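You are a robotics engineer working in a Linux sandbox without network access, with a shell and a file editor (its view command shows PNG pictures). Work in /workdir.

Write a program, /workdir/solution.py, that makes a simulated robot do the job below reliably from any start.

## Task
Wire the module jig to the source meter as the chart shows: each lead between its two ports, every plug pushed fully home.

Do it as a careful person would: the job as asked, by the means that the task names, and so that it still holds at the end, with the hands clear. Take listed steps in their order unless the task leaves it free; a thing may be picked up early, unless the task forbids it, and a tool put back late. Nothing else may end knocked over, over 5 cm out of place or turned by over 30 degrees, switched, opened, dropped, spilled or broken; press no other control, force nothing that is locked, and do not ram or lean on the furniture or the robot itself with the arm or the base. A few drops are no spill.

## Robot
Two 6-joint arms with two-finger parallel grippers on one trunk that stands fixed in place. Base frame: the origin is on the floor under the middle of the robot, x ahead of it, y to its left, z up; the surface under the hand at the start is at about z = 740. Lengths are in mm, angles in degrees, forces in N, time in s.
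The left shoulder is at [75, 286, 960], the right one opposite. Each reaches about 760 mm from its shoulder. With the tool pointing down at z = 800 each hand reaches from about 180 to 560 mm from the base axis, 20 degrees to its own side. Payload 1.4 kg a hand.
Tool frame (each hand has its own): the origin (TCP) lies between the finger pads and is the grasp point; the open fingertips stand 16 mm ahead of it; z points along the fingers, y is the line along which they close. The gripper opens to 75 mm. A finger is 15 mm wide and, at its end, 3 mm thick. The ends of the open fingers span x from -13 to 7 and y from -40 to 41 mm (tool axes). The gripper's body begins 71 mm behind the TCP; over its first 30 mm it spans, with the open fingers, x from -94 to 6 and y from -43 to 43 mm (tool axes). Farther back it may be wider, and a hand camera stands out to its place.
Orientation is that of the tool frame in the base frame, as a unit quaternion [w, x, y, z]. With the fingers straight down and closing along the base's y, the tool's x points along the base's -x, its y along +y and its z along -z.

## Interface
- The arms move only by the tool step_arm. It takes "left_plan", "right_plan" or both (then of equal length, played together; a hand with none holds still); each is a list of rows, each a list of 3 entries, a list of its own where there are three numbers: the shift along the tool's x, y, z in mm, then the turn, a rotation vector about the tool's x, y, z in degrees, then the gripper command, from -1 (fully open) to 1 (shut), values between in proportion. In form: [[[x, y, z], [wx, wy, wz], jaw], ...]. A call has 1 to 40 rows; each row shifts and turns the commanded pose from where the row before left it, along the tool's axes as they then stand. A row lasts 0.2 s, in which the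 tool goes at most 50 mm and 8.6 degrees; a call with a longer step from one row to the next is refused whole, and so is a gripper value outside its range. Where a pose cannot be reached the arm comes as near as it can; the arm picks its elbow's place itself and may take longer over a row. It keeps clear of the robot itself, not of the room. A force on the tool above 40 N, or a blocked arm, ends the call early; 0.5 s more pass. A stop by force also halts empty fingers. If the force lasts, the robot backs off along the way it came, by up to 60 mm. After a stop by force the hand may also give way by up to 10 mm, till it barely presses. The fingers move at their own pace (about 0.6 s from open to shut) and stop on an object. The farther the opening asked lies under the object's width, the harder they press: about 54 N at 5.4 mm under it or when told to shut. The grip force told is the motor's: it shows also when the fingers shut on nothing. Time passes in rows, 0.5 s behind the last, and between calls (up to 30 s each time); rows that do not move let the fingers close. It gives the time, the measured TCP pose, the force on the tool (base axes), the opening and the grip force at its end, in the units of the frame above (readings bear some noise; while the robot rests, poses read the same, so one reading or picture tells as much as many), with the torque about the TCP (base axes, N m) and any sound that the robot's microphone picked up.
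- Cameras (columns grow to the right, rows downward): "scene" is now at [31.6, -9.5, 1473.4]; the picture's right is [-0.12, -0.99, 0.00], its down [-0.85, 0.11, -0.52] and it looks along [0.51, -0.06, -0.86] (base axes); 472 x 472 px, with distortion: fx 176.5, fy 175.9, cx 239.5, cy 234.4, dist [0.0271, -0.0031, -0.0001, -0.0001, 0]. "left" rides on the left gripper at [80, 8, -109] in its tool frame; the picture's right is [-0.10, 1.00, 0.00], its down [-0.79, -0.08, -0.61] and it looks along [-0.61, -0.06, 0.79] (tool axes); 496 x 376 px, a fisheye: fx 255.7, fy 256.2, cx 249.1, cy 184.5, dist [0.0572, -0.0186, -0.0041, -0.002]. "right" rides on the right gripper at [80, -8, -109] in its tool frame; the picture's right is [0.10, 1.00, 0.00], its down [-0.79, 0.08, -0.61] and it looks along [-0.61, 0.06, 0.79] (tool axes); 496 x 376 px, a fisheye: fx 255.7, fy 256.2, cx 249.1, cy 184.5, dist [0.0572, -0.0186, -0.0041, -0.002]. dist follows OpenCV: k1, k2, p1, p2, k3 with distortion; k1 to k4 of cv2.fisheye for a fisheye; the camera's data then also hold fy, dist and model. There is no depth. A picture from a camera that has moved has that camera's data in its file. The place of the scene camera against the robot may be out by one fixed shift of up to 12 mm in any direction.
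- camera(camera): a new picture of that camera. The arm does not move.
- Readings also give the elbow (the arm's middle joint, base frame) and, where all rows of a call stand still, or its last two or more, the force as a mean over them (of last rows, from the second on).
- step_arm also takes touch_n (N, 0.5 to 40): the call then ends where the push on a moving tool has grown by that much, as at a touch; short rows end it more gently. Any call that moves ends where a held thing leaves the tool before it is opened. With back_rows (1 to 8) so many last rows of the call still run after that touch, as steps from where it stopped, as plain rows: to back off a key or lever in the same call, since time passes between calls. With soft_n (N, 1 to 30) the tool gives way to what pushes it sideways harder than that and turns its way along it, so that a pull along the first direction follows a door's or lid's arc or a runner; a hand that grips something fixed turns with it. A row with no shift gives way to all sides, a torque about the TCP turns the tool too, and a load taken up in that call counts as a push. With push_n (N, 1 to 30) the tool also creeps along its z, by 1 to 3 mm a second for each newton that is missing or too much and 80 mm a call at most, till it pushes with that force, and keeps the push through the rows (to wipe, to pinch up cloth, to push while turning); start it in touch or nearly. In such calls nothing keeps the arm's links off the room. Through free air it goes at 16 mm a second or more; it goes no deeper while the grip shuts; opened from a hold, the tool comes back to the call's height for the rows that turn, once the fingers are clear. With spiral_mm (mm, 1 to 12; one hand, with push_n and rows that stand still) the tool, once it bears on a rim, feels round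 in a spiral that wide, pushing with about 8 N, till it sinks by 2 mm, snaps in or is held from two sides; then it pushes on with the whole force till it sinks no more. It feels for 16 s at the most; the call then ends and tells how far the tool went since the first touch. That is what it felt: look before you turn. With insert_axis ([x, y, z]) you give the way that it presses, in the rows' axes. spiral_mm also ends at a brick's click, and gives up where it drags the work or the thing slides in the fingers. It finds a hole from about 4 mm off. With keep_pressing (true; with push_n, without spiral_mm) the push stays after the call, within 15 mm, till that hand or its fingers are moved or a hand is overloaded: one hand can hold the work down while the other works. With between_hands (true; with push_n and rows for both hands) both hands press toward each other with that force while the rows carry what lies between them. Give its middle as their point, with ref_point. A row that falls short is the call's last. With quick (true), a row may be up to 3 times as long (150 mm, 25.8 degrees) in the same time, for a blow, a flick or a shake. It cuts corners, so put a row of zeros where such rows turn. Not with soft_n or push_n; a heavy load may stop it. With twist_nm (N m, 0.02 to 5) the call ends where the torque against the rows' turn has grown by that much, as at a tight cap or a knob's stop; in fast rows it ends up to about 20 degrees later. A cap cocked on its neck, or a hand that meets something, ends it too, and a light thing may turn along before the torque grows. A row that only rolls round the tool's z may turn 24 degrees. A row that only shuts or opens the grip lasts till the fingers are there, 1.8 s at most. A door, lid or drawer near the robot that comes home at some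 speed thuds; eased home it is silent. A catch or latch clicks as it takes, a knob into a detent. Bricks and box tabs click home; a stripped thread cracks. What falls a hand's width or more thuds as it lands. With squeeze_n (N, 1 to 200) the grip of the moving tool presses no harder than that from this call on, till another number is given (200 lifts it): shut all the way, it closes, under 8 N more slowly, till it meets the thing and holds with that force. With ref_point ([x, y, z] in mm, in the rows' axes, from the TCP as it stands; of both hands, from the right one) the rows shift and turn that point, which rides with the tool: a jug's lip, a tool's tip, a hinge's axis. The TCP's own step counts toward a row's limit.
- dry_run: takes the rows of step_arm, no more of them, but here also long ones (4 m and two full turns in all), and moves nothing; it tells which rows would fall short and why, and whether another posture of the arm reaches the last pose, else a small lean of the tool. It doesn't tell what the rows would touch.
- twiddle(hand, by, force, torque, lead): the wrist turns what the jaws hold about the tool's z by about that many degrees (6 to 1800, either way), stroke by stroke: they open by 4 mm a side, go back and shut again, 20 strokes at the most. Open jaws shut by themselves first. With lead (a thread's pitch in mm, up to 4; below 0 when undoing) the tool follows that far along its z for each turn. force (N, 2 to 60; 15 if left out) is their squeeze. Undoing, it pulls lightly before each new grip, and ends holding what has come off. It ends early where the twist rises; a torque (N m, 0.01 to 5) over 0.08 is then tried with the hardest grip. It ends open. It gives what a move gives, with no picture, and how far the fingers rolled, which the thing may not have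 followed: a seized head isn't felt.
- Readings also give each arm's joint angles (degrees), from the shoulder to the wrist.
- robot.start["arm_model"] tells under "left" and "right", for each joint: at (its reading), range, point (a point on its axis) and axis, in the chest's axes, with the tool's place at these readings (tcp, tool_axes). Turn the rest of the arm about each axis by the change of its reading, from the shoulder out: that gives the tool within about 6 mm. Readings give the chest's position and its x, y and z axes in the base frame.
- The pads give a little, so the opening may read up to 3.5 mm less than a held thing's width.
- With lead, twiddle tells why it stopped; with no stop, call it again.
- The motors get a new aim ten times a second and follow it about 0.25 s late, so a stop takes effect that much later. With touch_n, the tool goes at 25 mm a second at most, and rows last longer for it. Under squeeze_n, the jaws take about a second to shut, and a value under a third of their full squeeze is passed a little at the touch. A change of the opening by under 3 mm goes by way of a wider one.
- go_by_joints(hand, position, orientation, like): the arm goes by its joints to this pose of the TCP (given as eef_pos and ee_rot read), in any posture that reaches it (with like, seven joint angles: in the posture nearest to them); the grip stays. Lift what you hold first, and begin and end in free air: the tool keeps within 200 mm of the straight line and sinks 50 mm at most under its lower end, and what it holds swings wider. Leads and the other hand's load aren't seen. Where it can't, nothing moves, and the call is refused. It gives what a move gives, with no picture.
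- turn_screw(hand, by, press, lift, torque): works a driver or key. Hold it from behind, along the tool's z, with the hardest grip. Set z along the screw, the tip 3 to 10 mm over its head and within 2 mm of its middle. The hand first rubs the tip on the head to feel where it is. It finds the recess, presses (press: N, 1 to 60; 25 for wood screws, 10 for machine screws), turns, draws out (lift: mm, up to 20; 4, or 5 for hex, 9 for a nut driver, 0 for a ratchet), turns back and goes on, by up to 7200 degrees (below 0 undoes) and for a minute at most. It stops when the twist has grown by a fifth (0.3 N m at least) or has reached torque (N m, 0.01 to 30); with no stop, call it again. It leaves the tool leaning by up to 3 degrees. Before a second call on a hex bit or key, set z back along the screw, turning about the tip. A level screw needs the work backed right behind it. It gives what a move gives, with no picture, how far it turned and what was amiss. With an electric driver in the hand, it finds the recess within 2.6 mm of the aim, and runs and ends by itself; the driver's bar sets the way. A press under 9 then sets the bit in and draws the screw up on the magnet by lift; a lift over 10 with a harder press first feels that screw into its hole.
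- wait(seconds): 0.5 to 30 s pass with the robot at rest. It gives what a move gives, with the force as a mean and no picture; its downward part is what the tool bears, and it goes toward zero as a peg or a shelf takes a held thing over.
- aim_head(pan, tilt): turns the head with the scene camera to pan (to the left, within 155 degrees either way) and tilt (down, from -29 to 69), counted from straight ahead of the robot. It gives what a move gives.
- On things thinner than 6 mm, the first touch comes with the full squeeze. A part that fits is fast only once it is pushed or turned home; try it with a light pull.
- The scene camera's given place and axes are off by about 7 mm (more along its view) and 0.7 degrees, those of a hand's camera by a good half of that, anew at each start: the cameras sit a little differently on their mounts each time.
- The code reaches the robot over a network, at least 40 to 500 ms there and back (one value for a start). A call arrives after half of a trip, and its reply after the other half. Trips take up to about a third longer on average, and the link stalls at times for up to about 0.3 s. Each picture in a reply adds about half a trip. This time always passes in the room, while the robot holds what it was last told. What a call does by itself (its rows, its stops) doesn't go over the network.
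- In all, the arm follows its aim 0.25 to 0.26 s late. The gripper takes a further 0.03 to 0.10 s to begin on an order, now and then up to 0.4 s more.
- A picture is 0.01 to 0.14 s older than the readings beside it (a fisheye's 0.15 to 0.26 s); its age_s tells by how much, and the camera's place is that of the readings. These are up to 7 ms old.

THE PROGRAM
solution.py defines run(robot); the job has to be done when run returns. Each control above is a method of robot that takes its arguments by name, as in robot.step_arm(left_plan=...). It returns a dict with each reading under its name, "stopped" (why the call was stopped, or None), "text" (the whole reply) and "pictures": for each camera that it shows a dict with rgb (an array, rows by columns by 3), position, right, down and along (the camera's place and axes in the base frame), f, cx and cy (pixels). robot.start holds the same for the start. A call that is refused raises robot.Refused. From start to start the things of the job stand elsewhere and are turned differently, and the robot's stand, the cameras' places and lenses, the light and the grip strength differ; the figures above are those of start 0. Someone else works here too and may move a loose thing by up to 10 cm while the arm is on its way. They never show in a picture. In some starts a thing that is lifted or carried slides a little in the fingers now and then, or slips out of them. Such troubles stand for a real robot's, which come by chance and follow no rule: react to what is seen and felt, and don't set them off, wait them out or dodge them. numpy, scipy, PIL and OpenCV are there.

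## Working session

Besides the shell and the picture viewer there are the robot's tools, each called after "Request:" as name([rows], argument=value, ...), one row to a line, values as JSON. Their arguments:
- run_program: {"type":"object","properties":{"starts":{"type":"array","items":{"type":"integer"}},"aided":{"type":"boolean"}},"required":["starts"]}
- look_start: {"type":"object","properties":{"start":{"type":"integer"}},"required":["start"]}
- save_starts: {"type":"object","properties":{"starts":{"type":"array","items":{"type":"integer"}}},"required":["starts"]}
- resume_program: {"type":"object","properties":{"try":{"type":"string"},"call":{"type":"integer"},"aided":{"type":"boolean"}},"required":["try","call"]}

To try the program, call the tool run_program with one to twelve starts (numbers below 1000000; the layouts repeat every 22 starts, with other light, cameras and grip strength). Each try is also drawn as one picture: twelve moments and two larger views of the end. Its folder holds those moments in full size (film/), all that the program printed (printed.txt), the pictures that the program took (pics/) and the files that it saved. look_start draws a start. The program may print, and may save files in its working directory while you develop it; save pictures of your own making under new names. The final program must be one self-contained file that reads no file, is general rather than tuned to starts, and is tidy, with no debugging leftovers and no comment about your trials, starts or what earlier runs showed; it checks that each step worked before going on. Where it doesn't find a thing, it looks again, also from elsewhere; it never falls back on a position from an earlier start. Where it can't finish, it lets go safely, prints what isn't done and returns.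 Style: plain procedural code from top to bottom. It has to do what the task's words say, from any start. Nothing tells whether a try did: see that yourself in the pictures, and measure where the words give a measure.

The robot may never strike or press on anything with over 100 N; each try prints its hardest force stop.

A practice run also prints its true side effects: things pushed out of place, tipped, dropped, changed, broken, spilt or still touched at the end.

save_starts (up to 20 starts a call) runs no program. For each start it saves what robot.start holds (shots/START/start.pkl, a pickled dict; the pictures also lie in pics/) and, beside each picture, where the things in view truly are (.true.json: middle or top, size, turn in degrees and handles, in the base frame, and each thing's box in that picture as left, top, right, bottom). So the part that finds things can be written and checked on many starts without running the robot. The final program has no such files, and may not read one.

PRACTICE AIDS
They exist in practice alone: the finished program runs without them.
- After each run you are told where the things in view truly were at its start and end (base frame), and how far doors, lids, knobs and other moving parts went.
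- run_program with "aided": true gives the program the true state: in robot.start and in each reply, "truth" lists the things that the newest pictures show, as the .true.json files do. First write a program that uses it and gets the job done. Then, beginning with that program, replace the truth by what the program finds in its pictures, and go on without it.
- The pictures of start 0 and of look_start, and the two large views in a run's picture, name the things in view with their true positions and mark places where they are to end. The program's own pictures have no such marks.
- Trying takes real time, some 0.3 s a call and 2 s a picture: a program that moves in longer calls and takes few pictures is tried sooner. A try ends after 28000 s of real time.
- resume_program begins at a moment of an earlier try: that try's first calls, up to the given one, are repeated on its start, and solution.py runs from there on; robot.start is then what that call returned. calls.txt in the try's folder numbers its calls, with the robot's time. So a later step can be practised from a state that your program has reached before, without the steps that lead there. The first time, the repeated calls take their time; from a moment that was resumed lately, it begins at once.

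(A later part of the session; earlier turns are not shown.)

```bash
cd /workdir && ls && ls runs | tail -30 && wc -l src/* && cat ev.sh tr.sh && grep '!!' runs/022_*/trace.txt | head -50
```

```text
__pycache__
an1.py
an2.py
build.py
dev.py
ds.py
e1.py
e2.py
e3.py
e4.py
ed.py
ev.sh
geo.py
hc.py
kin.py
lay.py
lg.py
mv.py
pics
prog.py
runs
shots
show.sh
solution.py
src
src_v1
src_v2
src_v3
src_v4
start0
t1.py
t10.py
t11.py
t12.py
t13.py
t14.py
t15.py
t16.py
t17.py
t18.py
t19.py
t2.py
t20.py
t21.py
t22.py
t23.py
t24.py
t25.py
t26.py
t27.py
t28.py
t29.py
t3.py
t30.py
t31.py
t32.py
t33.py
t34.py
t35.py
t36.py
t37.py
t38.py
t3b.py
t4.py
t5.py
t6.py
t7.py
t8.py
t9.py
tmp
tools.py
tr.sh
trace_tail.py
020_start0
020_start11
020_start13
020_start15
020_start16
020_start19
020_start4
020_start8
021_start18
021_start23
021_start24
021_start25
021_start27
021_start28
021_start32
021_start34
021_start36
021_start41
022_start110
022_start111
022_start113
022_start114
022_start117
022_start118
022_start119
022_start121
022_start123
022_start125
022_start126
022_start127
  209 src/a_base.py
  239 src/b_see.py
  244 src/c_move.py
   74 src/d_chart.py
  685 src/e_task.py
 1451 total
#!/bin/bash
# condensed events
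./tr.sh ${1/_/_start} $2 $3 200 | grep -v "pick_up [LR]\| probe \| fit \|lay_down ->\|hover_over [LR]\| pin \|plug_in {\|grip 24\|pick_up -> \[" | sed 's/; the commanded pose is now the measured one//; s/hover_over //; s/stopped in row//' | cut -c1-${4:-110}
#!/bin/bash
# tr.sh RUN from to
awk -v a=$2 -v b=$3 '$1>=a && $1<=b' runs/$1/trace.txt | cut -c1-${4:-140} | sed 's/  */ /g'
runs/022_start110/trace.txt:68  !! None ['heard: snap']
runs/022_start110/trace.txt:120  !! None ['heard: snap']
runs/022_start110/trace.txt:168  !! None ['heard: snap']
runs/022_start110/trace.txt:183  !! stopped in row 4 (right hand): the held thing left the tool; the commanded pose is now the measured one []
runs/022_start110/trace.txt:241  !! None ['heard: snap']
runs/022_start110/trace.txt:274  !! None ['heard: snap']
runs/022_start110/trace.txt:301  !! None ['heard: snap']
runs/022_start110/trace.txt:334  !! None ['heard: snap']
runs/022_start110/trace.txt:363  !! None ['heard: snap']
runs/022_start110/trace.txt:394  !! None ['heard: snap']
runs/022_start110/trace.txt:421  !! None ['heard: snap']
runs/022_start111/trace.txt:70  !! None ['heard: snap']
runs/022_start111/trace.txt:101  !! None ['heard: snap']
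runs/022_start111/trace.txt:132  !! None ['heard: snap']
runs/022_start111/trace.txt:159  !! None ['heard: snap']
runs/022_start111/trace.txt:205  !! None ['heard: snap']
runs/022_start111/trace.txt:232  !! None ['heard: snap']
runs/022_start111/trace.txt:280  !! None ['heard: snap']
runs/022_start111/trace.txt:308  !! None ['heard: snap']
runs/022_start111/trace.txt:335  !! None ['heard: snap']
runs/022_start111/trace.txt:362  !! None ['heard: snap']
runs/022_start113/trace.txt:81  !! None ['heard: snap']
runs/022_start113/trace.txt:149  !! None ['heard: snap']
runs/022_start113/trace.txt:176  !! None ['heard: snap']
runs/022_start113/trace.txt:203  !! None ['heard: snap']
runs/022_start113/trace.txt:230  !! None ['heard: snap']
runs/022_start113/trace.txt:276  !! None ['heard: snap']
runs/022_start113/trace.txt:326  !! None ['heard: snap']
runs/022_start113/trace.txt:357  !! None ['heard: snap']
runs/022_start113/trace.txt:388  !! None ['heard: snap']
runs/022_start113/trace.txt:419  !! None ['heard: snap']
runs/022_start114/trace.txt:70  !! None ['heard: snap']
runs/022_start114/trace.txt:97  !! None ['heard: snap']
runs/022_start114/trace.txt:126  !! None ['heard: snap']
runs/022_start114/trace.txt:160  !! stopped in row 4 (right hand): the held thing left the tool; the commanded pose is now the measured one []
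runs/022_start114/trace.txt:177  !! None ['heard: snap']
runs/022_start114/trace.txt:203  !! None ['heard: snap']
runs/022_start114/trace.txt:230  !! None ['heard: snap']
runs/022_start114/trace.txt:278  !! None ['heard: snap']
runs/022_start114/trace.txt:327  !! None ['heard: snap']
runs/022_start114/trace.txt:529  !! None ['heard: snap']
runs/022_start114/trace.txt:601  !! stopped in row 18 (right hand): the force on the tool passed its limit at 61 N (the readings are from after the stop); the commanded pose is now the measured on []
runs/022_start117/trace.txt:74  !! None ['heard: snap']
runs/022_start117/trace.txt:103  !! None ['heard: snap']
runs/022_start117/trace.txt:132  !! None ['heard: snap']
runs/022_start117/trace.txt:161  !! None ['heard: snap']
runs/022_start117/trace.txt:211  !! None ['heard: snap']
runs/022_start117/trace.txt:259  !! None ['heard: snap']
runs/022_start117/trace.txt:290  !! None ['heard: snap']
runs/022_start117/trace.txt:319  !! None ['heard: snap']
```

```bash
cd /workdir && cat src/a_base* src/b_see*
```

```text
"""Wires the module jig to the source meter as the chart shows.

The left hand serves the meter and the right hand the jig. Lengths are in mm; poses are (position, rotation matrix)
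in the base frame. A plug's own frame lies in the middle of its body, with x along the pin and z up. A box's frame
lies in its middle socket, with x into the face and y to the left.
"""
import collections
import functools
import itertools
import re

import cv2
import numpy as np
from scipy.optimize import least_squares, lsq_linear
from scipy.spatial.transform import Rotation

HANDS = ('left', 'right')
SIDE = {'left': 1, 'right': -1}
COLOURS = ('red', 'yellow', 'blue', 'black', 'green')
HUES = {'red': (.85, .28), 'yellow': (.12, .8), 'blue': (-.45, -.78), 'green': (-.7, -.05)}
TABLE_Z = 740.
SOCKET_Z = TABLE_Z + 56
SOCKETS = np.array([[0, y, 0] for y in (80, 40, 0, -40, -80)], float)
UP = np.array([0, 0, 1.])

JOINTS = [0, 1, 3, 4, 5, 6]
STIFFNESS = np.array([80, 80, 80, 10, 10, 10.]) * 1000      # N mm per rad
DEAD_BAND = np.radians([.38, 1.3, 1, .82, .55, .6])          # how far friction lets each joint trail its command
DROOP = np.radians([0, -.2, -.1, 0, 0, 0])
PLAY = np.radians([.18, 0, 0, 0, 0, 0])                     # how far a joint trails its reading

FINGERTIP = np.array([0., 0, 16])
# Cross-sections of a finger in the tool frame: z, rear x, front x, thickness.
FINGER = [(16, 5, -5, 3), (-10, 6, -24, 7), (-50, 7, -76, 24), (-71, 7, -94, 24)]


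# ---------------------------------------------------------------- geometry

def rot(vector):
    return Rotation.from_rotvec(vector).as_matrix()


def rotvec(matrix):
    return Rotation.from_matrix(matrix).as_rotvec()


def euler(yaw, pitch=0., roll=0.):
    """Frame whose x points to the given heading and is raised by the given pitch (degrees)."""
    return Rotation.from_euler('ZYX', [yaw, -pitch, roll], degrees=True).as_matrix()


def tool_turn(yaw, pitch, roll=0.):
    """Tool orientation with the camera behind, the fingers leaning ahead by the pitch, rolled about the heading."""
    return euler(yaw, 0, roll) @ euler(0, pitch) @ np.diag([-1., 1, -1])


def heading(vector):
    return np.degrees(np.arctan2(vector[1], vector[0]))


def apart(first, second):
    return np.hypot(first[0] - second[0], first[1] - second[1])


def wrap(angle):
    return (angle + 180) % 360 - 180


def from_frame(frame, points):
    return np.asarray(points, float) @ frame[1].T + frame[0]


def into_frame(frame, points):
    return (np.asarray(points, float) - frame[0]) @ frame[1]


def chain(outer, inner):
    return from_frame(outer, inner[0]), outer[1] @ inner[1]


def invert(frame):
    return -frame[0] @ frame[1], frame[1].T


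def grid(*axes):
    return np.stack(np.meshgrid(*axes, indexing='ij'), -1).astype(float).squeeze()


def project(view, points):
    """Pixels at which a hand camera sees the points."""
    v = into_frame(view['camera'], points)
    k = view['dist']
    radius = np.hypot(v[..., 0], v[..., 1]) + 1e-9
    t = np.minimum(np.arctan2(radius, v[..., 2]), 1.4)
    scale = t * np.polyval([k[3], k[2], k[1], k[0], 1], t * t) / radius
    return np.stack([view['cx'] + view['f'] * scale * v[..., 0], view['cy'] + view['fy'] * scale * v[..., 1]], -1)


def rays(view, pixels):
    pixels = np.asarray(pixels, float)
    k = view['dist']
    x, y = (pixels[..., 0] - view['cx']) / view['f'], (pixels[..., 1] - view['cy']) / view['fy']
    t = radius = np.hypot(x, y) + 1e-9
    for _ in range(8):
        t = radius / np.polyval([k[3], k[2], k[1], k[0], 1], t * t)
    return np.stack([x / radius * np.sin(t), y / radius * np.sin(t), np.cos(t)], -1) @ view['camera'][1].T


def at_height(view, pixels, z):
    ray, origin = rays(view, pixels), view['camera'][0]
    return origin + ray * ((z - origin[2]) / np.minimum(ray[..., 2], -1e-3))[..., None]


def sample(image, pixels):
    pixels = np.asarray(pixels, np.float32)
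    table = pixels.reshape(len(pixels), -1, 2)
    values = cv2.remap(np.asarray(image, np.float32), table, None, cv2.INTER_LINEAR)
    return values.reshape(pixels.shape[:-1] + image.shape[2:])


def blur(image, sigma):
    return cv2.GaussianBlur(np.asarray(image, np.float32), (0, 0), sigma)


def grow(image, size):
    kernel = cv2.getStructuringElement(cv2.MORPH_ELLIPSE, (2 * size + 1, 2 * size + 1))
    return cv2.dilate(np.asarray(image, np.float32), kernel)


def peaks(score, spacing, least, count):
    """Rows and columns of the highest local maxima."""
    found = np.argwhere((score >= grow(score, spacing)) & (score > least))
    return found[np.argsort(-score[tuple(found.T)])[:count]]


def cover(view, solids):
    """Mask of the pixels that convex solids, each given by points, take up."""
    mask = np.zeros(view['rgb'].shape[:2], np.uint8)
    for points in solids:
        hull = cv2.convexHull(np.round(project(view, points) * 16).astype(np.int32))
        cv2.fillConvexPoly(mask, hull, 1, shift=4)
    return mask > 0


# ---------------------------------------------------------------- kinematics

def arm_model(start, hand):
    model = start['arm_model'][hand]
    chest = np.array(start['chest position']), np.array(start['chest axes']).T
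    axes = np.array(model['axis'])[JOINTS] @ chest[1].T
    return {'at': np.radians(model['at'])[JOINTS], 'range': np.radians(model['range'])[JOINTS].T,
            'points': from_frame(chest, np.array(model['point'])[JOINTS]),
            'axes': axes / np.linalg.norm(axes, axis=1)[:, None],
            'tool': (from_frame(chest, model['tcp']), rot(rotvec(chest[1] @ np.array(model['tool_axes']).T)))}


def forward(arm, joints):
    """Tool pose and Jacobian at the joint angles."""
    model = arm['model']
    frame, axes, points = (np.zeros(3), np.eye(3)), [], []
    for axis, point, turn in zip(model['axes'], model['points'], rot(model['axes'] * (joints - model['at'])[:, None])):
        axes.append(frame[1] @ axis)
        points.append(from_frame(frame, point))
        frame = chain(frame, (point - turn @ point, turn))
    tool = chain(frame, model['tool'])
    return tool, np.vstack([np.cross(axes, tool[0] - points).T, np.transpose(axes)])


def joint_limits(arm, margin, least_elbow):
    low, high = arm['model']['range'] + arm['offsets'] + np.radians([[margin], [-margin]])
    low[2] = np.radians(least_elbow)
    return low, high


def inverse(arm, pose, joints):
    """Joint angles for the pose. Where a joint runs out, the position is kept and the orientation gives way."""
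    weights = np.array([1, 1, 1, 30, 30, 30.])
    low, high = joint_limits(arm, 3, 15)
    for _ in range(30):
        tool, jacobian = forward(arm, joints)
        error = np.r_[pose[0] - tool[0], rotvec(pose[1] @ tool[1].T)] * weights
        change = lsq_linear(np.vstack([jacobian * weights[:, None], 2 * np.eye(6)]), np.r_[error, np.zeros(6)],
                            (low - joints, high - joints), method='bvls').x
        joints = joints + change * .4 / max(np.abs(change).max(), .4)
        if np.abs(change).max() < 3e-4:
            break
    return joints


def read_pose(reply, hand):
    w, x, y, z = reply[hand + '_ee_rot']
    return np.array(reply[hand + '_eef_pos'], float), Rotation.from_quat([x, y, z, w]).as_matrix()


def read_joints(arm, reply):
    """Joint readings, made finer by the pose reading."""
    joints = np.radians(reply[arm['hand'] + '_joint angles'])[JOINTS]
    pose = read_pose(reply, arm['hand'])
    tool, jacobian = forward(arm, joints)
    weights = np.array([1, 1, 1, 80, 80, 80.])
    jacobian = jacobian * weights[:, None]
    error = weights * np.r_[pose[0] - tool[0], rotvec(pose[1] @ tool[1].T)]
    return joints + np.linalg.solve(jacobian.T @ jacobian + 200 ** 2 * np.eye(6), jacobian.T @ error)


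def finger_solids(opening):
    return [np.array([[x, side * (opening / 2 + y), z] for z, rear, front, thick in pair
                      for x in (rear, front) for y in (0, thick)])
            for side in (1, -1) for pair in zip(FINGER, FINGER[1:])]
from a_base import *
# ---------------------------------------------------------------- seeing plugs

def block(low, high):
    return np.array(list(itertools.product(*zip(low, high))), float)


def ramp(values, low, high):
    return np.clip((values - low) / (high - low), 0, 1)


def plug_solids(front):
    """The body with its rounded edges, up to the given x, and the cone behind it."""
    cuts = [2.2 * (1 - np.array(n) / np.linalg.norm(n)) for n in itertools.product((0, 1), repeat=3) if any(n)]
    turns = np.arange(12) * np.pi / 6
    cone = [[x, radius * np.cos(t), radius * np.sin(t)] for x, radius in ((-16, 5.), (-31, 2.8)) for t in turns]
    return [np.vstack([block(cut - [16, 7, 7], [front, 7, 7] - cut) for cut in cuts]), np.array(cone)]


PLUG_SOLIDS = plug_solids(16)
PLUG_REAR = plug_solids(-11)        # seen from close behind, only this part keeps its colour: the top mirrors the room


def open_pixels(view):
    """Mask of what neither the gripper nor the rim of the lens hides."""
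    solids = finger_solids(view['opening']) + [block((-94, y, -100), (14, y + 23, -56)) for y in (-46, -23, 0, 23)]
    hidden = grow(cover(view, [from_frame(view['tool'], s) for s in solids]), 1) > 0
    pixels = grid(*map(np.arange, hidden.shape))
    return ~hidden & (np.linalg.norm(pixels - [view['cy'], view['cx']], axis=-1) < 1.06 * view['f'])


def colour_maps(view, table):
    """How strongly each pixel has each lead's colour, or the bare table's (0 to 1)."""
    logs = np.log(blur(view['rgb'], .6) + 4) - np.log(table + 4)
    light = logs[..., :2].mean(-1)
    chroma = np.stack([logs[..., 0] - logs[..., 1], light - logs[..., 2]], -1)
    maps = {'black': ramp(-chroma[..., 1], 0, .3) * ramp(-light, .08, .28) * ramp(abs(chroma[..., 0] + .03), .18, .1)}
    for colour, hue in HUES.items():
        along, across = chroma @ hue / np.dot(hue, hue), abs(chroma @ [-hue[1], hue[0]]) / np.dot(hue, hue)
        maps[colour] = ramp(along - np.maximum(across - .25, 0), .2 if colour == 'blue' else 0, .85)
    return dict(maps, logs=logs, bare=ramp(np.linalg.norm(chroma, axis=-1), .18, .1))


def outline_distance(view, plug, pixels, solids=PLUG_SOLIDS):
    """How many pixels outside the image of a plug at that pose each pixel lies."""
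    distance = np.inf
    for solid in solids:
        points = project(view, from_frame(plug, solid))
        hull = points[cv2.convexHull(points.astype(np.float32), returnPoints=False)[:, 0]]
        edges = np.roll(hull, -1, 0) - hull
        normals = np.c_[edges[:, 1], -edges[:, 0]] / (np.linalg.norm(edges, axis=1)[:, None] + 1e-9)
        distance = np.minimum(distance, (pixels @ normals.T - (normals * hull).sum(1)).max(1))
    return distance


def matt_part(view, plug):
    x, y, z = into_frame(plug, view['camera'][0])
    return PLUG_REAR if np.hypot(y / 2, z) < -.75 * x else PLUG_SOLIDS


def window(view, points, margin):
    """The open pixels around the image of the points, as columns and rows."""
    seen = project(view, points)
    low = np.maximum(seen.min(0) - margin, 0).astype(int)
    high = np.maximum(seen.max(0) + margin + 1, 0).astype(int)
    return np.argwhere(view['open'][low[1]:high[1], low[0]:high[0]])[:, ::-1] + low


def around_plug(view, plug, margin):
    return window(view, from_frame(plug, np.vstack(PLUG_SOLIDS)), margin)


def coloured(view, colour, pixels):
    """Whether the pixels have the colour (0 to 1). Black must also stand out from the shadows among them."""
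    values = view[colour][pixels[:, 1], pixels[:, 0]]
    least = max(.22, .58 * np.percentile(values, 90)) if colour == 'black' and len(values) else .26
    return ramp(values, least, least + .2)


def match(view, colour, plug):
    """Near 1 where the colour fills the plug's image and ends at its outline."""
    pixels = around_plug(view, plug, 6)
    distance, seen = outline_distance(view, plug, pixels), coloured(view, colour, pixels)
    inside = outline_distance(view, plug, pixels, matt_part(view, plug)) < 0
    outside = abs(distance - 3.25) < 1.75
    filled = seen[distance < 0].sum()
    return filled / (filled + (1 - seen[inside]).sum() + 8) - .6 * seen[outside].sum() / (outside.sum() + 1)


def bare_around(view, plug):
    """How much of what surrounds a plug is bare table."""
    pixels = around_plug(view, plug, 10)
    columns, rows = pixels[abs(outline_distance(view, plug, pixels) - 6) < 4].T
    return view['bare'][rows, columns].sum() / (len(rows) + 1)


def solve(misfit, start, **options):
    return start + least_squares(lambda change: misfit(start + change), np.zeros(len(start)), x_scale=1., **options).x


def fit_area(view, colour, pose_of, guess, spread):
    """Coarse fit of a plug's pose parameters to the coloured area."""
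    found = guess = np.array(guess, float)
    parts = matt_part(view, pose_of(guess)), PLUG_SOLIDS

    def misfit(values):
        least, most = (ramp(outline_distance(view, pose_of(values), pixels, solids), 1, -1) for solids in parts)
        return np.r_[np.clip(seen, least, most) - seen, (values - guess) / spread]

    for _ in range(2):
        pixels = around_plug(view, pose_of(found), 8)
        seen = coloured(view, colour, pixels)
        found = solve(misfit, found, method='lm', ftol=1e-3, max_nfev=50)
    return found


def edge_points(view, colour, plug, reach):
    """Where the colour falls off or the picture changes most near the plug's outline, and how much each point counts."""
    pixels = around_plug(view, plug, 1).astype(float)
    pixels = pixels[abs(outline_distance(view, plug, pixels)) < .5]
    if not len(pixels):
        return pixels, np.zeros(0)
    normals = np.stack([outline_distance(view, plug, pixels + d) - outline_distance(view, plug, pixels - d)
                        for d in np.eye(2)], -1)
    normals /= np.linalg.norm(normals, axis=1)[:, None] + 1e-9
    steps = np.arange(-reach - 1, reach + 1.1, .25)
    probes = pixels[:, None] + steps[:, None] * normals[:, None]
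    values, logs, visible = sample(view[colour], probes), sample(view['logs'], probes), sample(view['open'], probes) > .9
    change = np.linalg.norm(logs[:, :-8] - logs[:, 8:], axis=-1)
    drops = (.7 * (values[:, :-8] - values[:, 8:]) + .4 * change) * visible[:, :-8] * visible[:, 8:]
    best, each = drops.argmax(1), np.arange(len(pixels))
    whole = (best > 0) & (drops[each, best - 1] > 0) & (np.pad(drops, ((0, 0), (0, 1)))[each, best + 1] > 0)
    return probes[each, best + 4], whole * ramp(drops[each, best], .08, .3)


def fit_edges(views, colour, pose_of, start, guess, spread):
    """Fine fit of a plug's pose parameters to its edges in the views."""
    found = np.array(start, float)
    for reach in (5, 3, 2):
        edges = [edge_points(view, colour, pose_of(found), reach) for view in views]

        def misfit(values):
            gaps = np.concatenate([weights * outline_distance(view, pose_of(values), points)
                                   for view, (points, weights) in zip(views, edges)])
            return np.r_[.6 * gaps / (1 + gaps ** 2) ** .35, (values - guess) / spread]

        found = solve(misfit, found, method='lm', ftol=1e-3, max_nfev=60)
    return found


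def edge_support(view, colour, plug):
    """How much of a plug's outline the picture bears out."""
    points, weights = edge_points(view, colour, plug, 2)
    return (weights * ramp(abs(outline_distance(view, plug, points)), 1.5, .5)).sum() / (len(points) + 1)


def lying(place):
    """Pose of a plug from its x, y, z and heading."""
    return np.array(place[:3], float), euler(place[3])


def refit(view, colour, guess, spread, pose_of=lying):
    return fit_edges([view], colour, pose_of, fit_area(view, colour, pose_of, guess, spread), guess, spread)


def tailed(view, colour, plug):
    """Near 1 where the colour goes on behind a plug, as its cable does, and not where its pin is; near -1 the other way round."""
    spots = from_frame(plug, grid([-38, -35, -32, -29, -26, 26, 29, 32, 35, 38], [-2, 0, 2], [-1]))
    seen = sample(ramp(view[colour], .2, .45), project(view, spots)).max(1)
    return seen[:5].mean() - seen[5:].mean()


def find_plugs(view, colour, xs, ys, likely_yaw=None):
    """Plugs of one colour that lie within a stretch of the table, as (match, place), the best first."""
    def merit(place):
        plug, expected = lying(place), 0 if likely_yaw is None else np.cos(np.radians(place[3] - likely_yaw))
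        return (match(view, colour, plug) + .5 * edge_support(view, colour, plug) + .08 * tailed(view, colour, plug)
                + .04 * expected)

    ground = grid(np.arange(*xs, 2.), np.arange(*ys, 2.), [TABLE_Z + 7])
    thick = blur(sample(ramp(view[colour], .22, .5) * view['open'], project(view, ground)), 2.5)
    found = []
    for cell in peaks(thick, 9, .5, 5):
        spot = ground[tuple(cell)]
        yaw = max(range(0, 360, 20), key=lambda a: match(view, colour, lying((*spot, a))))
        places = [fit_area(view, colour, lying, (*spot, a), (30, 30, .2, 90)) for a in (yaw, yaw + 180)]
        place = max((fit_edges([view], colour, lying, p, p, (10, 10, .2, 30)) for p in places), key=merit)
        found.append((match(view, colour, lying(place)), place))
    return sorted(found, key=lambda f: -f[0])


def find_cable(view, colour, xs, ys):
    """Places within a stretch of the table where a cable of that colour lies with bare table on both sides."""
    ground = grid(np.arange(*xs, 1.), np.arange(*ys, 1.), [TABLE_Z + 2])
    light = view['logs'].max(2)
    dark = ramp(-grow(-grow(light, 9), 9) - light, .08, .3) * ramp(grow(sum(view[c] for c in HUES), 1), .45, .25)
    own = dark if colour == 'black' else ramp(view[colour], .1, .35)
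    own, bare = (sample(image * view['open'], project(view, ground)) for image in (own, view['bare']))
    yaws, scores = np.arange(0, 180, 10), []
    for yaw in yaws:
        along, across, _ = abs(grid(np.arange(-20, 21), np.arange(-20, 21), [0]) @ euler(yaw)).transpose(2, 0, 1)
        line, flanks = (along < 16) * ramp(across, 2, 1), (along < 12) * ramp(abs(across - 9), 4, 3)
        scores.append(cv2.filter2D(own, -1, line / line.sum() - flanks / flanks.sum())
                      * cv2.filter2D(bare, -1, flanks / flanks.sum()))
    best, turns = np.max(scores, 0), np.argmax(scores, 0)
    return [np.r_[ground[row, column], yaws[turns[row, column]]] for row, column in peaks(blur(best, .7), 6, .55, 80)]


# ---------------------------------------------------------------- seeing sockets

def ring_scores(view, hand, box, ys, zs):
    """A fine grid of points on a box's face, and how much each looks like the middle of a socket."""
    points = from_frame(box, grid([0], np.arange(*ys, .5), np.arange(*zs, .5)))
    face = sample(view['rgb'].min(2), project(view, points))
    radius = np.linalg.norm(grid(np.arange(-23, 24), np.arange(-23, 24)), axis=-1) / 2
    ring = radius > 8 if hand == 'left' else (radius < 8) & (radius > 2.8)
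    return points[23:-23, 23:-23], cv2.matchTemplate(face, blur(ring, 2), cv2.TM_CCOEFF_NORMED)


def find_socket_row(view, hand):
    """Pixels of the five sockets of the hand's box, from left to right, or None."""
    best, row = .55, None
    for x in (480, 530, 580):
        plane = np.array([x, SIDE[hand] * 170, SOCKET_Z]), np.eye(3)
        points, score = ring_scores(view, hand, plane, (-220, 220), (-70, 70))
        cells = peaks(score * (sample(view['open'], project(view, points)) > .9), 12, .5, 20)
        if len(cells) < 5:
            continue
        pixels, scores = project(view, points[tuple(cells.T)]), score[tuple(cells.T)]
        places = at_height(view, pixels, SOCKET_Z)
        for first, last in itertools.permutations(places, 2):
            span = first - last
            if not 125 < span[1] < 200 or abs(span[0]) > 70:
                continue
            gaps = np.linalg.norm(project(view, np.linspace(first, last, 5))[:, None] - pixels, axis=-1)
            merit = scores[gaps.argmin(1)].mean()
            if gaps.min(1).max() < 2.5 and merit > best:
                best, row = merit, pixels[gaps.argmin(1)]
    return row
```

```bash
cd /workdir && cat src/c_move.py src/d_chart.py
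```

```text
from b_see import *
# ---------------------------------------------------------------- moving

def new_arm(robot, hand):
    pose, picture = read_pose(robot.start, hand), robot.start['pictures'][hand]
    camera = np.array(picture['position']), rot(rotvec(np.transpose([picture[k] for k in ('right', 'down', 'along')])))
    arm = {'robot': robot, 'hand': hand, 'model': arm_model(robot.start, hand), 'reply': robot.start,
           'command': pose, 'opening': 75, 'offsets': np.zeros(6), 'slack': np.zeros(6),
           'filled': [], 'in vain': [], 'failed grasps': [],
           'tries': collections.Counter(), 'moved': collections.Counter(), 'heard': collections.Counter(),
           'mount': chain(invert(pose), camera), 'lens': {k: picture[k] for k in ('f', 'fy', 'cx', 'cy', 'dist')}}
    arm['joints'] = arm['rest'] = read_joints(arm, robot.start)
    return arm


def true_joints(arm):
    return arm['joints'] + arm['offsets'] - arm['slack']


def tool_pose(arm):
    return forward(arm, true_joints(arm))[0]


def width(arm):
    return arm['reply'][arm['hand'] + '_width']


def shifted(pose, shift):
    return pose[0] + shift, pose[1]


def reachable(arm, pose):
    """Whether the pose keeps every joint off its stops and the elbow well bent."""
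    joints = inverse(arm, pose, arm['rest'])
    low, high = joint_limits(arm, 4, 25)
    return np.linalg.norm(forward(arm, joints)[0][0] - pose[0]) < 1 and all(low < joints) and all(joints < high)


def listen(arm, reply):
    arm['heard'].update(sound for sound in ('snap', 'pop') if re.search(rf'heard:.*\b{sound}', reply['text']))


def take_readings(arm, reply, command):
    joints = read_joints(arm, reply)
    listen(arm, reply)
    arm.update(reply=reply, command=command, joints=joints, slack=np.clip(arm['slack'] + joints - arm['joints'], -PLAY, PLAY))


def renew_command(arm):
    """Makes the commanded pose known again after rows that fell short."""
    hand, reply = arm['hand'], arm['reply']
    try:
        answer = arm['robot'].go_by_joints(hand=hand, position=reply[hand + '_eef_pos'], orientation=reply[hand + '_ee_rot'],
                                           like=reply[hand + '_joint angles'])
    except arm['robot'].Refused:
        answer = reply
    take_readings(arm, answer, read_pose(reply, hand))


def follow(arm, commands):
    """Plays joint commands, one a row. Gives whether they all ran."""
    rows, poses, pose = [], [], arm['command']
    for command in np.clip(commands, *(arm['model']['range'] + np.radians([[1], [-1]]))):
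        goal = forward(arm, command)[0]
        shift, turn = goal[0] - pose[0], rotvec(pose[1].T @ goal[1])
        count = int(max(np.linalg.norm(shift) / 48, np.degrees(np.linalg.norm(turn)) / 8.4)) + 1
        for _ in range(count):
            rows.append([(shift @ pose[1] / count).tolist(), np.degrees(turn / count).tolist(),
                         1 - arm['opening'] / 37.5])
            pose = pose[0] + shift / count, pose[1] @ rot(turn / count)
            poses.append(pose)
    for first in range(0, len(rows), 40):
        try:
            reply = arm['robot'].step_arm(**{arm['hand'] + '_plan': rows[first:first + 40]})
        except arm['robot'].Refused:
            return False
        take_readings(arm, reply, read_pose(reply, arm['hand']) if reply['stopped'] else poses[first:first + 40][-1])
        if reply['stopped']:
            return False
        if 'short by' in reply['text']:
            renew_command(arm)
            return False
    return True


def move(arm, *poses, opening=None, speed=30, exact=True):
    """Goes through the poses in straight lines, each joint led by its dead band. An exact move ends slowly."""
    if opening is not None:
        arm['opening'] = opening
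    joints, lead, commands = true_joints(arm), np.zeros(6), []
    start = tool_pose(arm)
    for index, goal in enumerate(poses):
        shift, turn = goal[0] - start[0], rotvec(goal[1] @ start[1].T)
        length = max(np.linalg.norm(shift), 250 * np.linalg.norm(turn))
        steps = [1, 1, 1, 1.5] if exact and index == len(poses) - 1 else [6]
        while sum(steps) < length:
            steps.append(min(1.6 * steps[-1], speed))
        for part in np.cumsum(steps[::-1]) / sum(steps):
            ahead = inverse(arm, (start[0] + part * shift, rot(part * turn) @ start[1]), joints)
            lead = np.where(abs(ahead - joints) > 1e-4, np.sign(ahead - joints), lead)
            if not commands:
                commands.append(arm['joints'] + DROOP + .8 * lead * DEAD_BAND)
            commands.append(ahead - arm['offsets'] + DROOP + lead * (DEAD_BAND + PLAY))
            joints = ahead
        start = goal
    return follow(arm, commands + commands[-1:])


def rest(arm, rows=1):
    """Lets the arm go slack where it is, and takes new readings."""
    return follow(arm, [arm['joints'] + DROOP] * rows)


def grip(arm, opening):
    arm['opening'] = opening
    if not rest(arm, 4):
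        rest(arm, 4)


def push_command(arm, pose, force):
    """The joint command that makes the soft arm exert the force at that pose without tilting the tool."""
    joints = inverse(arm, pose, true_joints(arm))
    tool, jacobian = forward(arm, joints)
    lead = np.sign(np.linalg.solve(jacobian, np.r_[force, 0, 0, 0])) * [0, 1, 1, 0, 0, 0]
    torques = jacobian.T @ np.r_[force, np.cross(10 * tool[1][:, 2], force)]
    return joints - arm['offsets'] + arm['slack'] + DROOP + lead * DEAD_BAND + torques / STIFFNESS


def posed(arm, view):
    """The view with the poses of tool and camera that the arm's calibration gives."""
    tool = forward(arm, view['joints'] + arm['offsets'])[0]
    return dict(view, tool=tool, camera=chain(tool, arm['mount']), **arm['lens'])


def look(arm):
    reply = arm['robot'].camera(camera=arm['hand'])
    listen(arm, reply)
    picture = reply['pictures'][arm['hand']]
    view = posed(arm, {'rgb': np.asarray(picture['rgb']), 'joints': arm['joints'] - arm['slack'], 'opening': width(arm)})
    view['open'] = open_pixels(view)
    if 'table' in arm:
        view.update(colour_maps(view, arm['table']))
    return view


# ---------------------------------------------------------------- calibrating

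def fingertip_pixel(view, grey, side):
    y = side * (view['opening'] / 2 + 1.5)
    tip, knuckle = project(view, from_frame(view['tool'], [[5, y, 16], [6, y + 2 * side, -10]]))
    along = (tip - knuckle) / np.linalg.norm(tip - knuckle)
    pixels = tip + grid(np.arange(-55, 28, .25), np.arange(-25, 25, .25)) @ [along, [-along[1], along[0]]]
    patch = sample(grey, pixels)
    dark = patch < (np.percentile(patch[:80], 15) + np.median(patch[180:])) / 2
    _, labels, stats, _ = cv2.connectedComponentsWithStats(dark.astype(np.uint8))
    cells = np.argwhere(labels == 1 + np.argmax(stats[1:, cv2.CC_STAT_AREA]))
    end = cells[:, 0].max()
    return pixels[end, round(cells[cells[:, 0] > end - 10, 1].mean())]


def agreed(pixels):
    """The mean of the first two sightings that agree, or None."""
    return next(((a + b) / 2 for a, b in itertools.combinations(pixels, 2) if np.linalg.norm(a - b) < .8), None)


def calibrate_camera(arm):
    """Finds how the camera truly sits by the open fingertips, seen against the far wall."""
    side, sightings = SIDE[arm['hand']], []

    def remounted(change):
        return arm['mount'][0] + change[:3], rot(np.radians(change[3:])) @ arm['mount'][1]

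    def misfit(change):
        expected = project(dict(arm['lens'], camera=remounted(change)), [[5, 39, 16], [5, -39, 16]])
        return np.r_[(expected - tips).ravel() / .25, change / [4, 4, 4, .5, .5, .5]]

    for yaw, pitch, z in ((-10, 70, 1040), (0, 70, 1060), (-20, 68, 1060), (8, 66, 1080), (-10, 64, 1100), (0, 66, 1010),
                          (0, 0, 950), (-15, 0, 930)):
        move(arm, (np.array([370, 220 * side, z]), tool_turn(yaw * side, pitch)), opening=75, exact=False)
        view = look(arm)
        sightings.append([fingertip_pixel(view, blur(view['rgb'].max(2), .5), finger) for finger in (1, -1)])
        tips = [agreed(pixels) for pixels in zip(*sightings[::-1])]
        if all(tip is not None for tip in tips):
            fit = least_squares(misfit, np.zeros(6))
            if fit.cost < 12:
                arm['mount'] = remounted(fit.x)
                return True
    return False


def fit_arm_and_box(arm, views):
    """Finds the errors of the joint readings and the place of the box. Gives whether all the views agree on them."""
    first = at_height(posed(arm, views[0]), views[0]['row'][2], SOCKET_Z)

    def box_of(values):
        return first + values[6:9], euler(values[9])

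    def misfit(values):
        trial = dict(arm, offsets=np.radians(values[:6]))
        errors = np.array([project(posed(trial, v), from_frame(box_of(values), SOCKETS)) - v['row'] for v in views])
        common = errors.mean(1, keepdims=True)
        return np.r_[(errors - common).ravel() / .35, common.ravel() / .8, values / [.8, 1, 1, 2, 2, 2, 99, 99, 1, 5]]

    fit = least_squares(misfit, np.zeros(10), loss='soft_l1', f_scale=2)
    if abs(fit.fun).max() > 8:
        return False
    arm.update(offsets=np.radians(fit.x[:6]), box=box_of(fit.x))
    return True


FACE_YS, FACE_ZS = np.arange(-108, 108.1, .5), np.arange(-50, 16.1, .5)


def calibrate_arm(arm):
    """Finds the hand's box, calibrates the arm on its sockets and keeps a picture of its face."""
    hand, side, views = arm['hand'], SIDE[arm['hand']], []

    def see_sockets(pose):
        if not (reachable(arm, pose) and move(arm, pose, opening=0)):
            return False
        view = look(arm)
        view['row'] = find_socket_row(view, hand)
        if view['row'] is None or not fit_arm_and_box(arm, views + [view]):
            return False
        views.append(view)
        return True

    def see_from(x, y, z, yaw, pitch):
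        return see_sockets(chain(arm['box'], ([x, y * side, z], tool_turn(yaw * side, pitch))))

    if not any(see_sockets((np.array([x, y * side, z]), tool_turn(0, 36)))
               for x, y, z in ((390, 170, 930), (340, 100, 920), (340, 250, 920), (440, 170, 930))):
        return False
    for station in ((-190, 40, 180, 0, 22), (-90, 0, 125, 0, 14), (-120, 70, 85, -30, 32), (-110, 25, 75, 52, 30),
                    (-70, 60, 60, 0, 32)):
        see_from(*station)
    if not any(see_from(x, y, z, 0, 32) for x, y, z in ((-60, -20, 52), (-65, 20, 58), (-85, 0, 70))):
        return False
    view = posed(arm, views[-1])
    plane = from_frame(arm['box'], grid([0], FACE_YS, FACE_ZS))
    sockets = project(view, from_frame(arm['box'], SOCKETS))
    trim = cv2.estimateAffinePartial2D(sockets, view['row'])[0]
    arm['face'] = sample(view['rgb'], project(view, plane) @ trim[:, :2].T + trim[:, 2])
    return len(views) > 3
from c_move import *
# ---------------------------------------------------------------- reading the chart

def chart_bars(view, pixels):
    """Right end and direction of each lead's bar, in the cells of a picture taken at those pixels; or None."""
    bars = {}
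    for colour in HUES:
        _, labels, stats, _ = cv2.connectedComponentsWithStats((sample(view[colour], pixels) > .3).astype(np.uint8))
        lengths = stats[:, cv2.CC_STAT_HEIGHT] * (stats[:, cv2.CC_STAT_AREA] < 20 * stats[:, cv2.CC_STAT_HEIGHT])
        if lengths.max() < 120:
            return None
        cells = np.argwhere(labels == lengths.argmax())
        line, end = np.polyfit(*cells.T, 1), cells[:, 0].min()
        bars[colour] = np.array([end, np.polyval(line, end)]), -np.array([1, line[0]]) / np.hypot(1, line[0])
    ends = np.array(sorted((end for end, _ in bars.values()), key=lambda end: end[1]))
    if np.diff(ends[:, 1]).min() < 15:
        return None
    spacing = np.median(np.diff(ends, axis=0), axis=0)
    across = np.array([1, -spacing[0] / spacing[1]])
    for end, way in bars.values():
        end += way * (end @ across - np.median(ends @ across))      # the jig may hide the end of a bar
    spare = [(end + sign * spacing, way) for end, way in bars.values() for sign in (1, -1)
             if np.linalg.norm(ends - end - sign * spacing, axis=1).min() > spacing[1] / 2]
    light = 255 - sample((255 - view['rgb'].max(2)) * view['open'], pixels)
    bars['black'] = min(spare, key=lambda b: sample(light.T, np.linspace(b[0], b[0] - 120 * b[1])).mean())
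    return bars, spacing


def digit_scores(view, plane, jig_face):
    """How well the digit at the end of each lead's bar matches the digit under each socket of the jig; or None."""
    pixels = project(view, from_frame(plane, grid([0], np.arange(-330, 330), np.arange(-130, 190))))
    found = chart_bars(view, pixels)
    if found is None:
        return None
    (bars, spacing), ink = found, -sample(view['rgb'].max(2), pixels)
    glyphs = [jig_face[abs(FACE_YS - y) <= 10][:, abs(FACE_ZS + 22.5) <= 10] for y in SOCKETS[:, 1]]
    scores = np.zeros((5, 5))
    for row, (end, way) in enumerate(bars[colour] for colour in COLOURS):
        for wide, tall in itertools.product((36, 42, 48), (39, 42, 45)):
            cell = grid(np.arange(-2.3, -.6, 1 / wide), np.arange(-.7, .7, 1 / tall))
            patch = sample(ink.T, end + cell @ [-way * spacing[1], spacing])
            scores[row] = np.maximum(scores[row], [cv2.matchTemplate(patch, glyph, cv2.TM_CCOEFF_NORMED).max()
                                                   for glyph in glyphs])
    return scores


def assign(scores):
    """The best pairing of colours with sockets, and by how much it beats the next best."""
    ranked = sorted((scores[range(5), order].sum(), order) for order in itertools.permutations(range(5)))
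    return dict(zip(COLOURS, ranked[-1][1])), ranked[-1][0] - ranked[-2][0]


def read_chart(left, right):
    """Which socket of the jig the chart gives to each lead, or None. Four plain digits settle the fifth."""
    middle = (left['box'][0] + right['box'][0]) / 2, right['box'][1]
    plane, total = chain(middle, ([270, 0, 75], euler(0, -25))), np.zeros((5, 5))
    for x, y, z, yaw, pitch in ((30, -10, 175, 2, 59), (10, -30, 140, 5, 68), (0, 0, 200, 0, 55), (-40, -20, 145, 10, 68),
                                (20, -60, 160, 0, 62), (-40, -70, 185, 15, 60), (40, -10, 155, 0, 68)):
        pose = chain(middle, ([x, y, z], tool_turn(yaw, pitch)))
        if reachable(right, pose) and move(right, pose, opening=0):
            scores = digit_scores(look(right), plane, right['face'].min(2))
            if scores is not None:
                total += scores * (scores.max(1, keepdims=True) > .7)
                ports, margin = assign(total)
                if margin > .2:
                    return ports
    return None


def read_meter(arm):
    """Which socket of the meter bears each lead's colour."""
    maps = colour_maps({'rgb': arm['face']}, arm['table'])
    rings = [abs(np.linalg.norm(grid(FACE_YS, FACE_ZS) - socket[1:], axis=-1) - 5.5) < 1.5 for socket in SOCKETS]
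    return assign(np.array([[maps[c][ring].mean() * (c in HUES) for ring in rings] for c in COLOURS]))[0]
```

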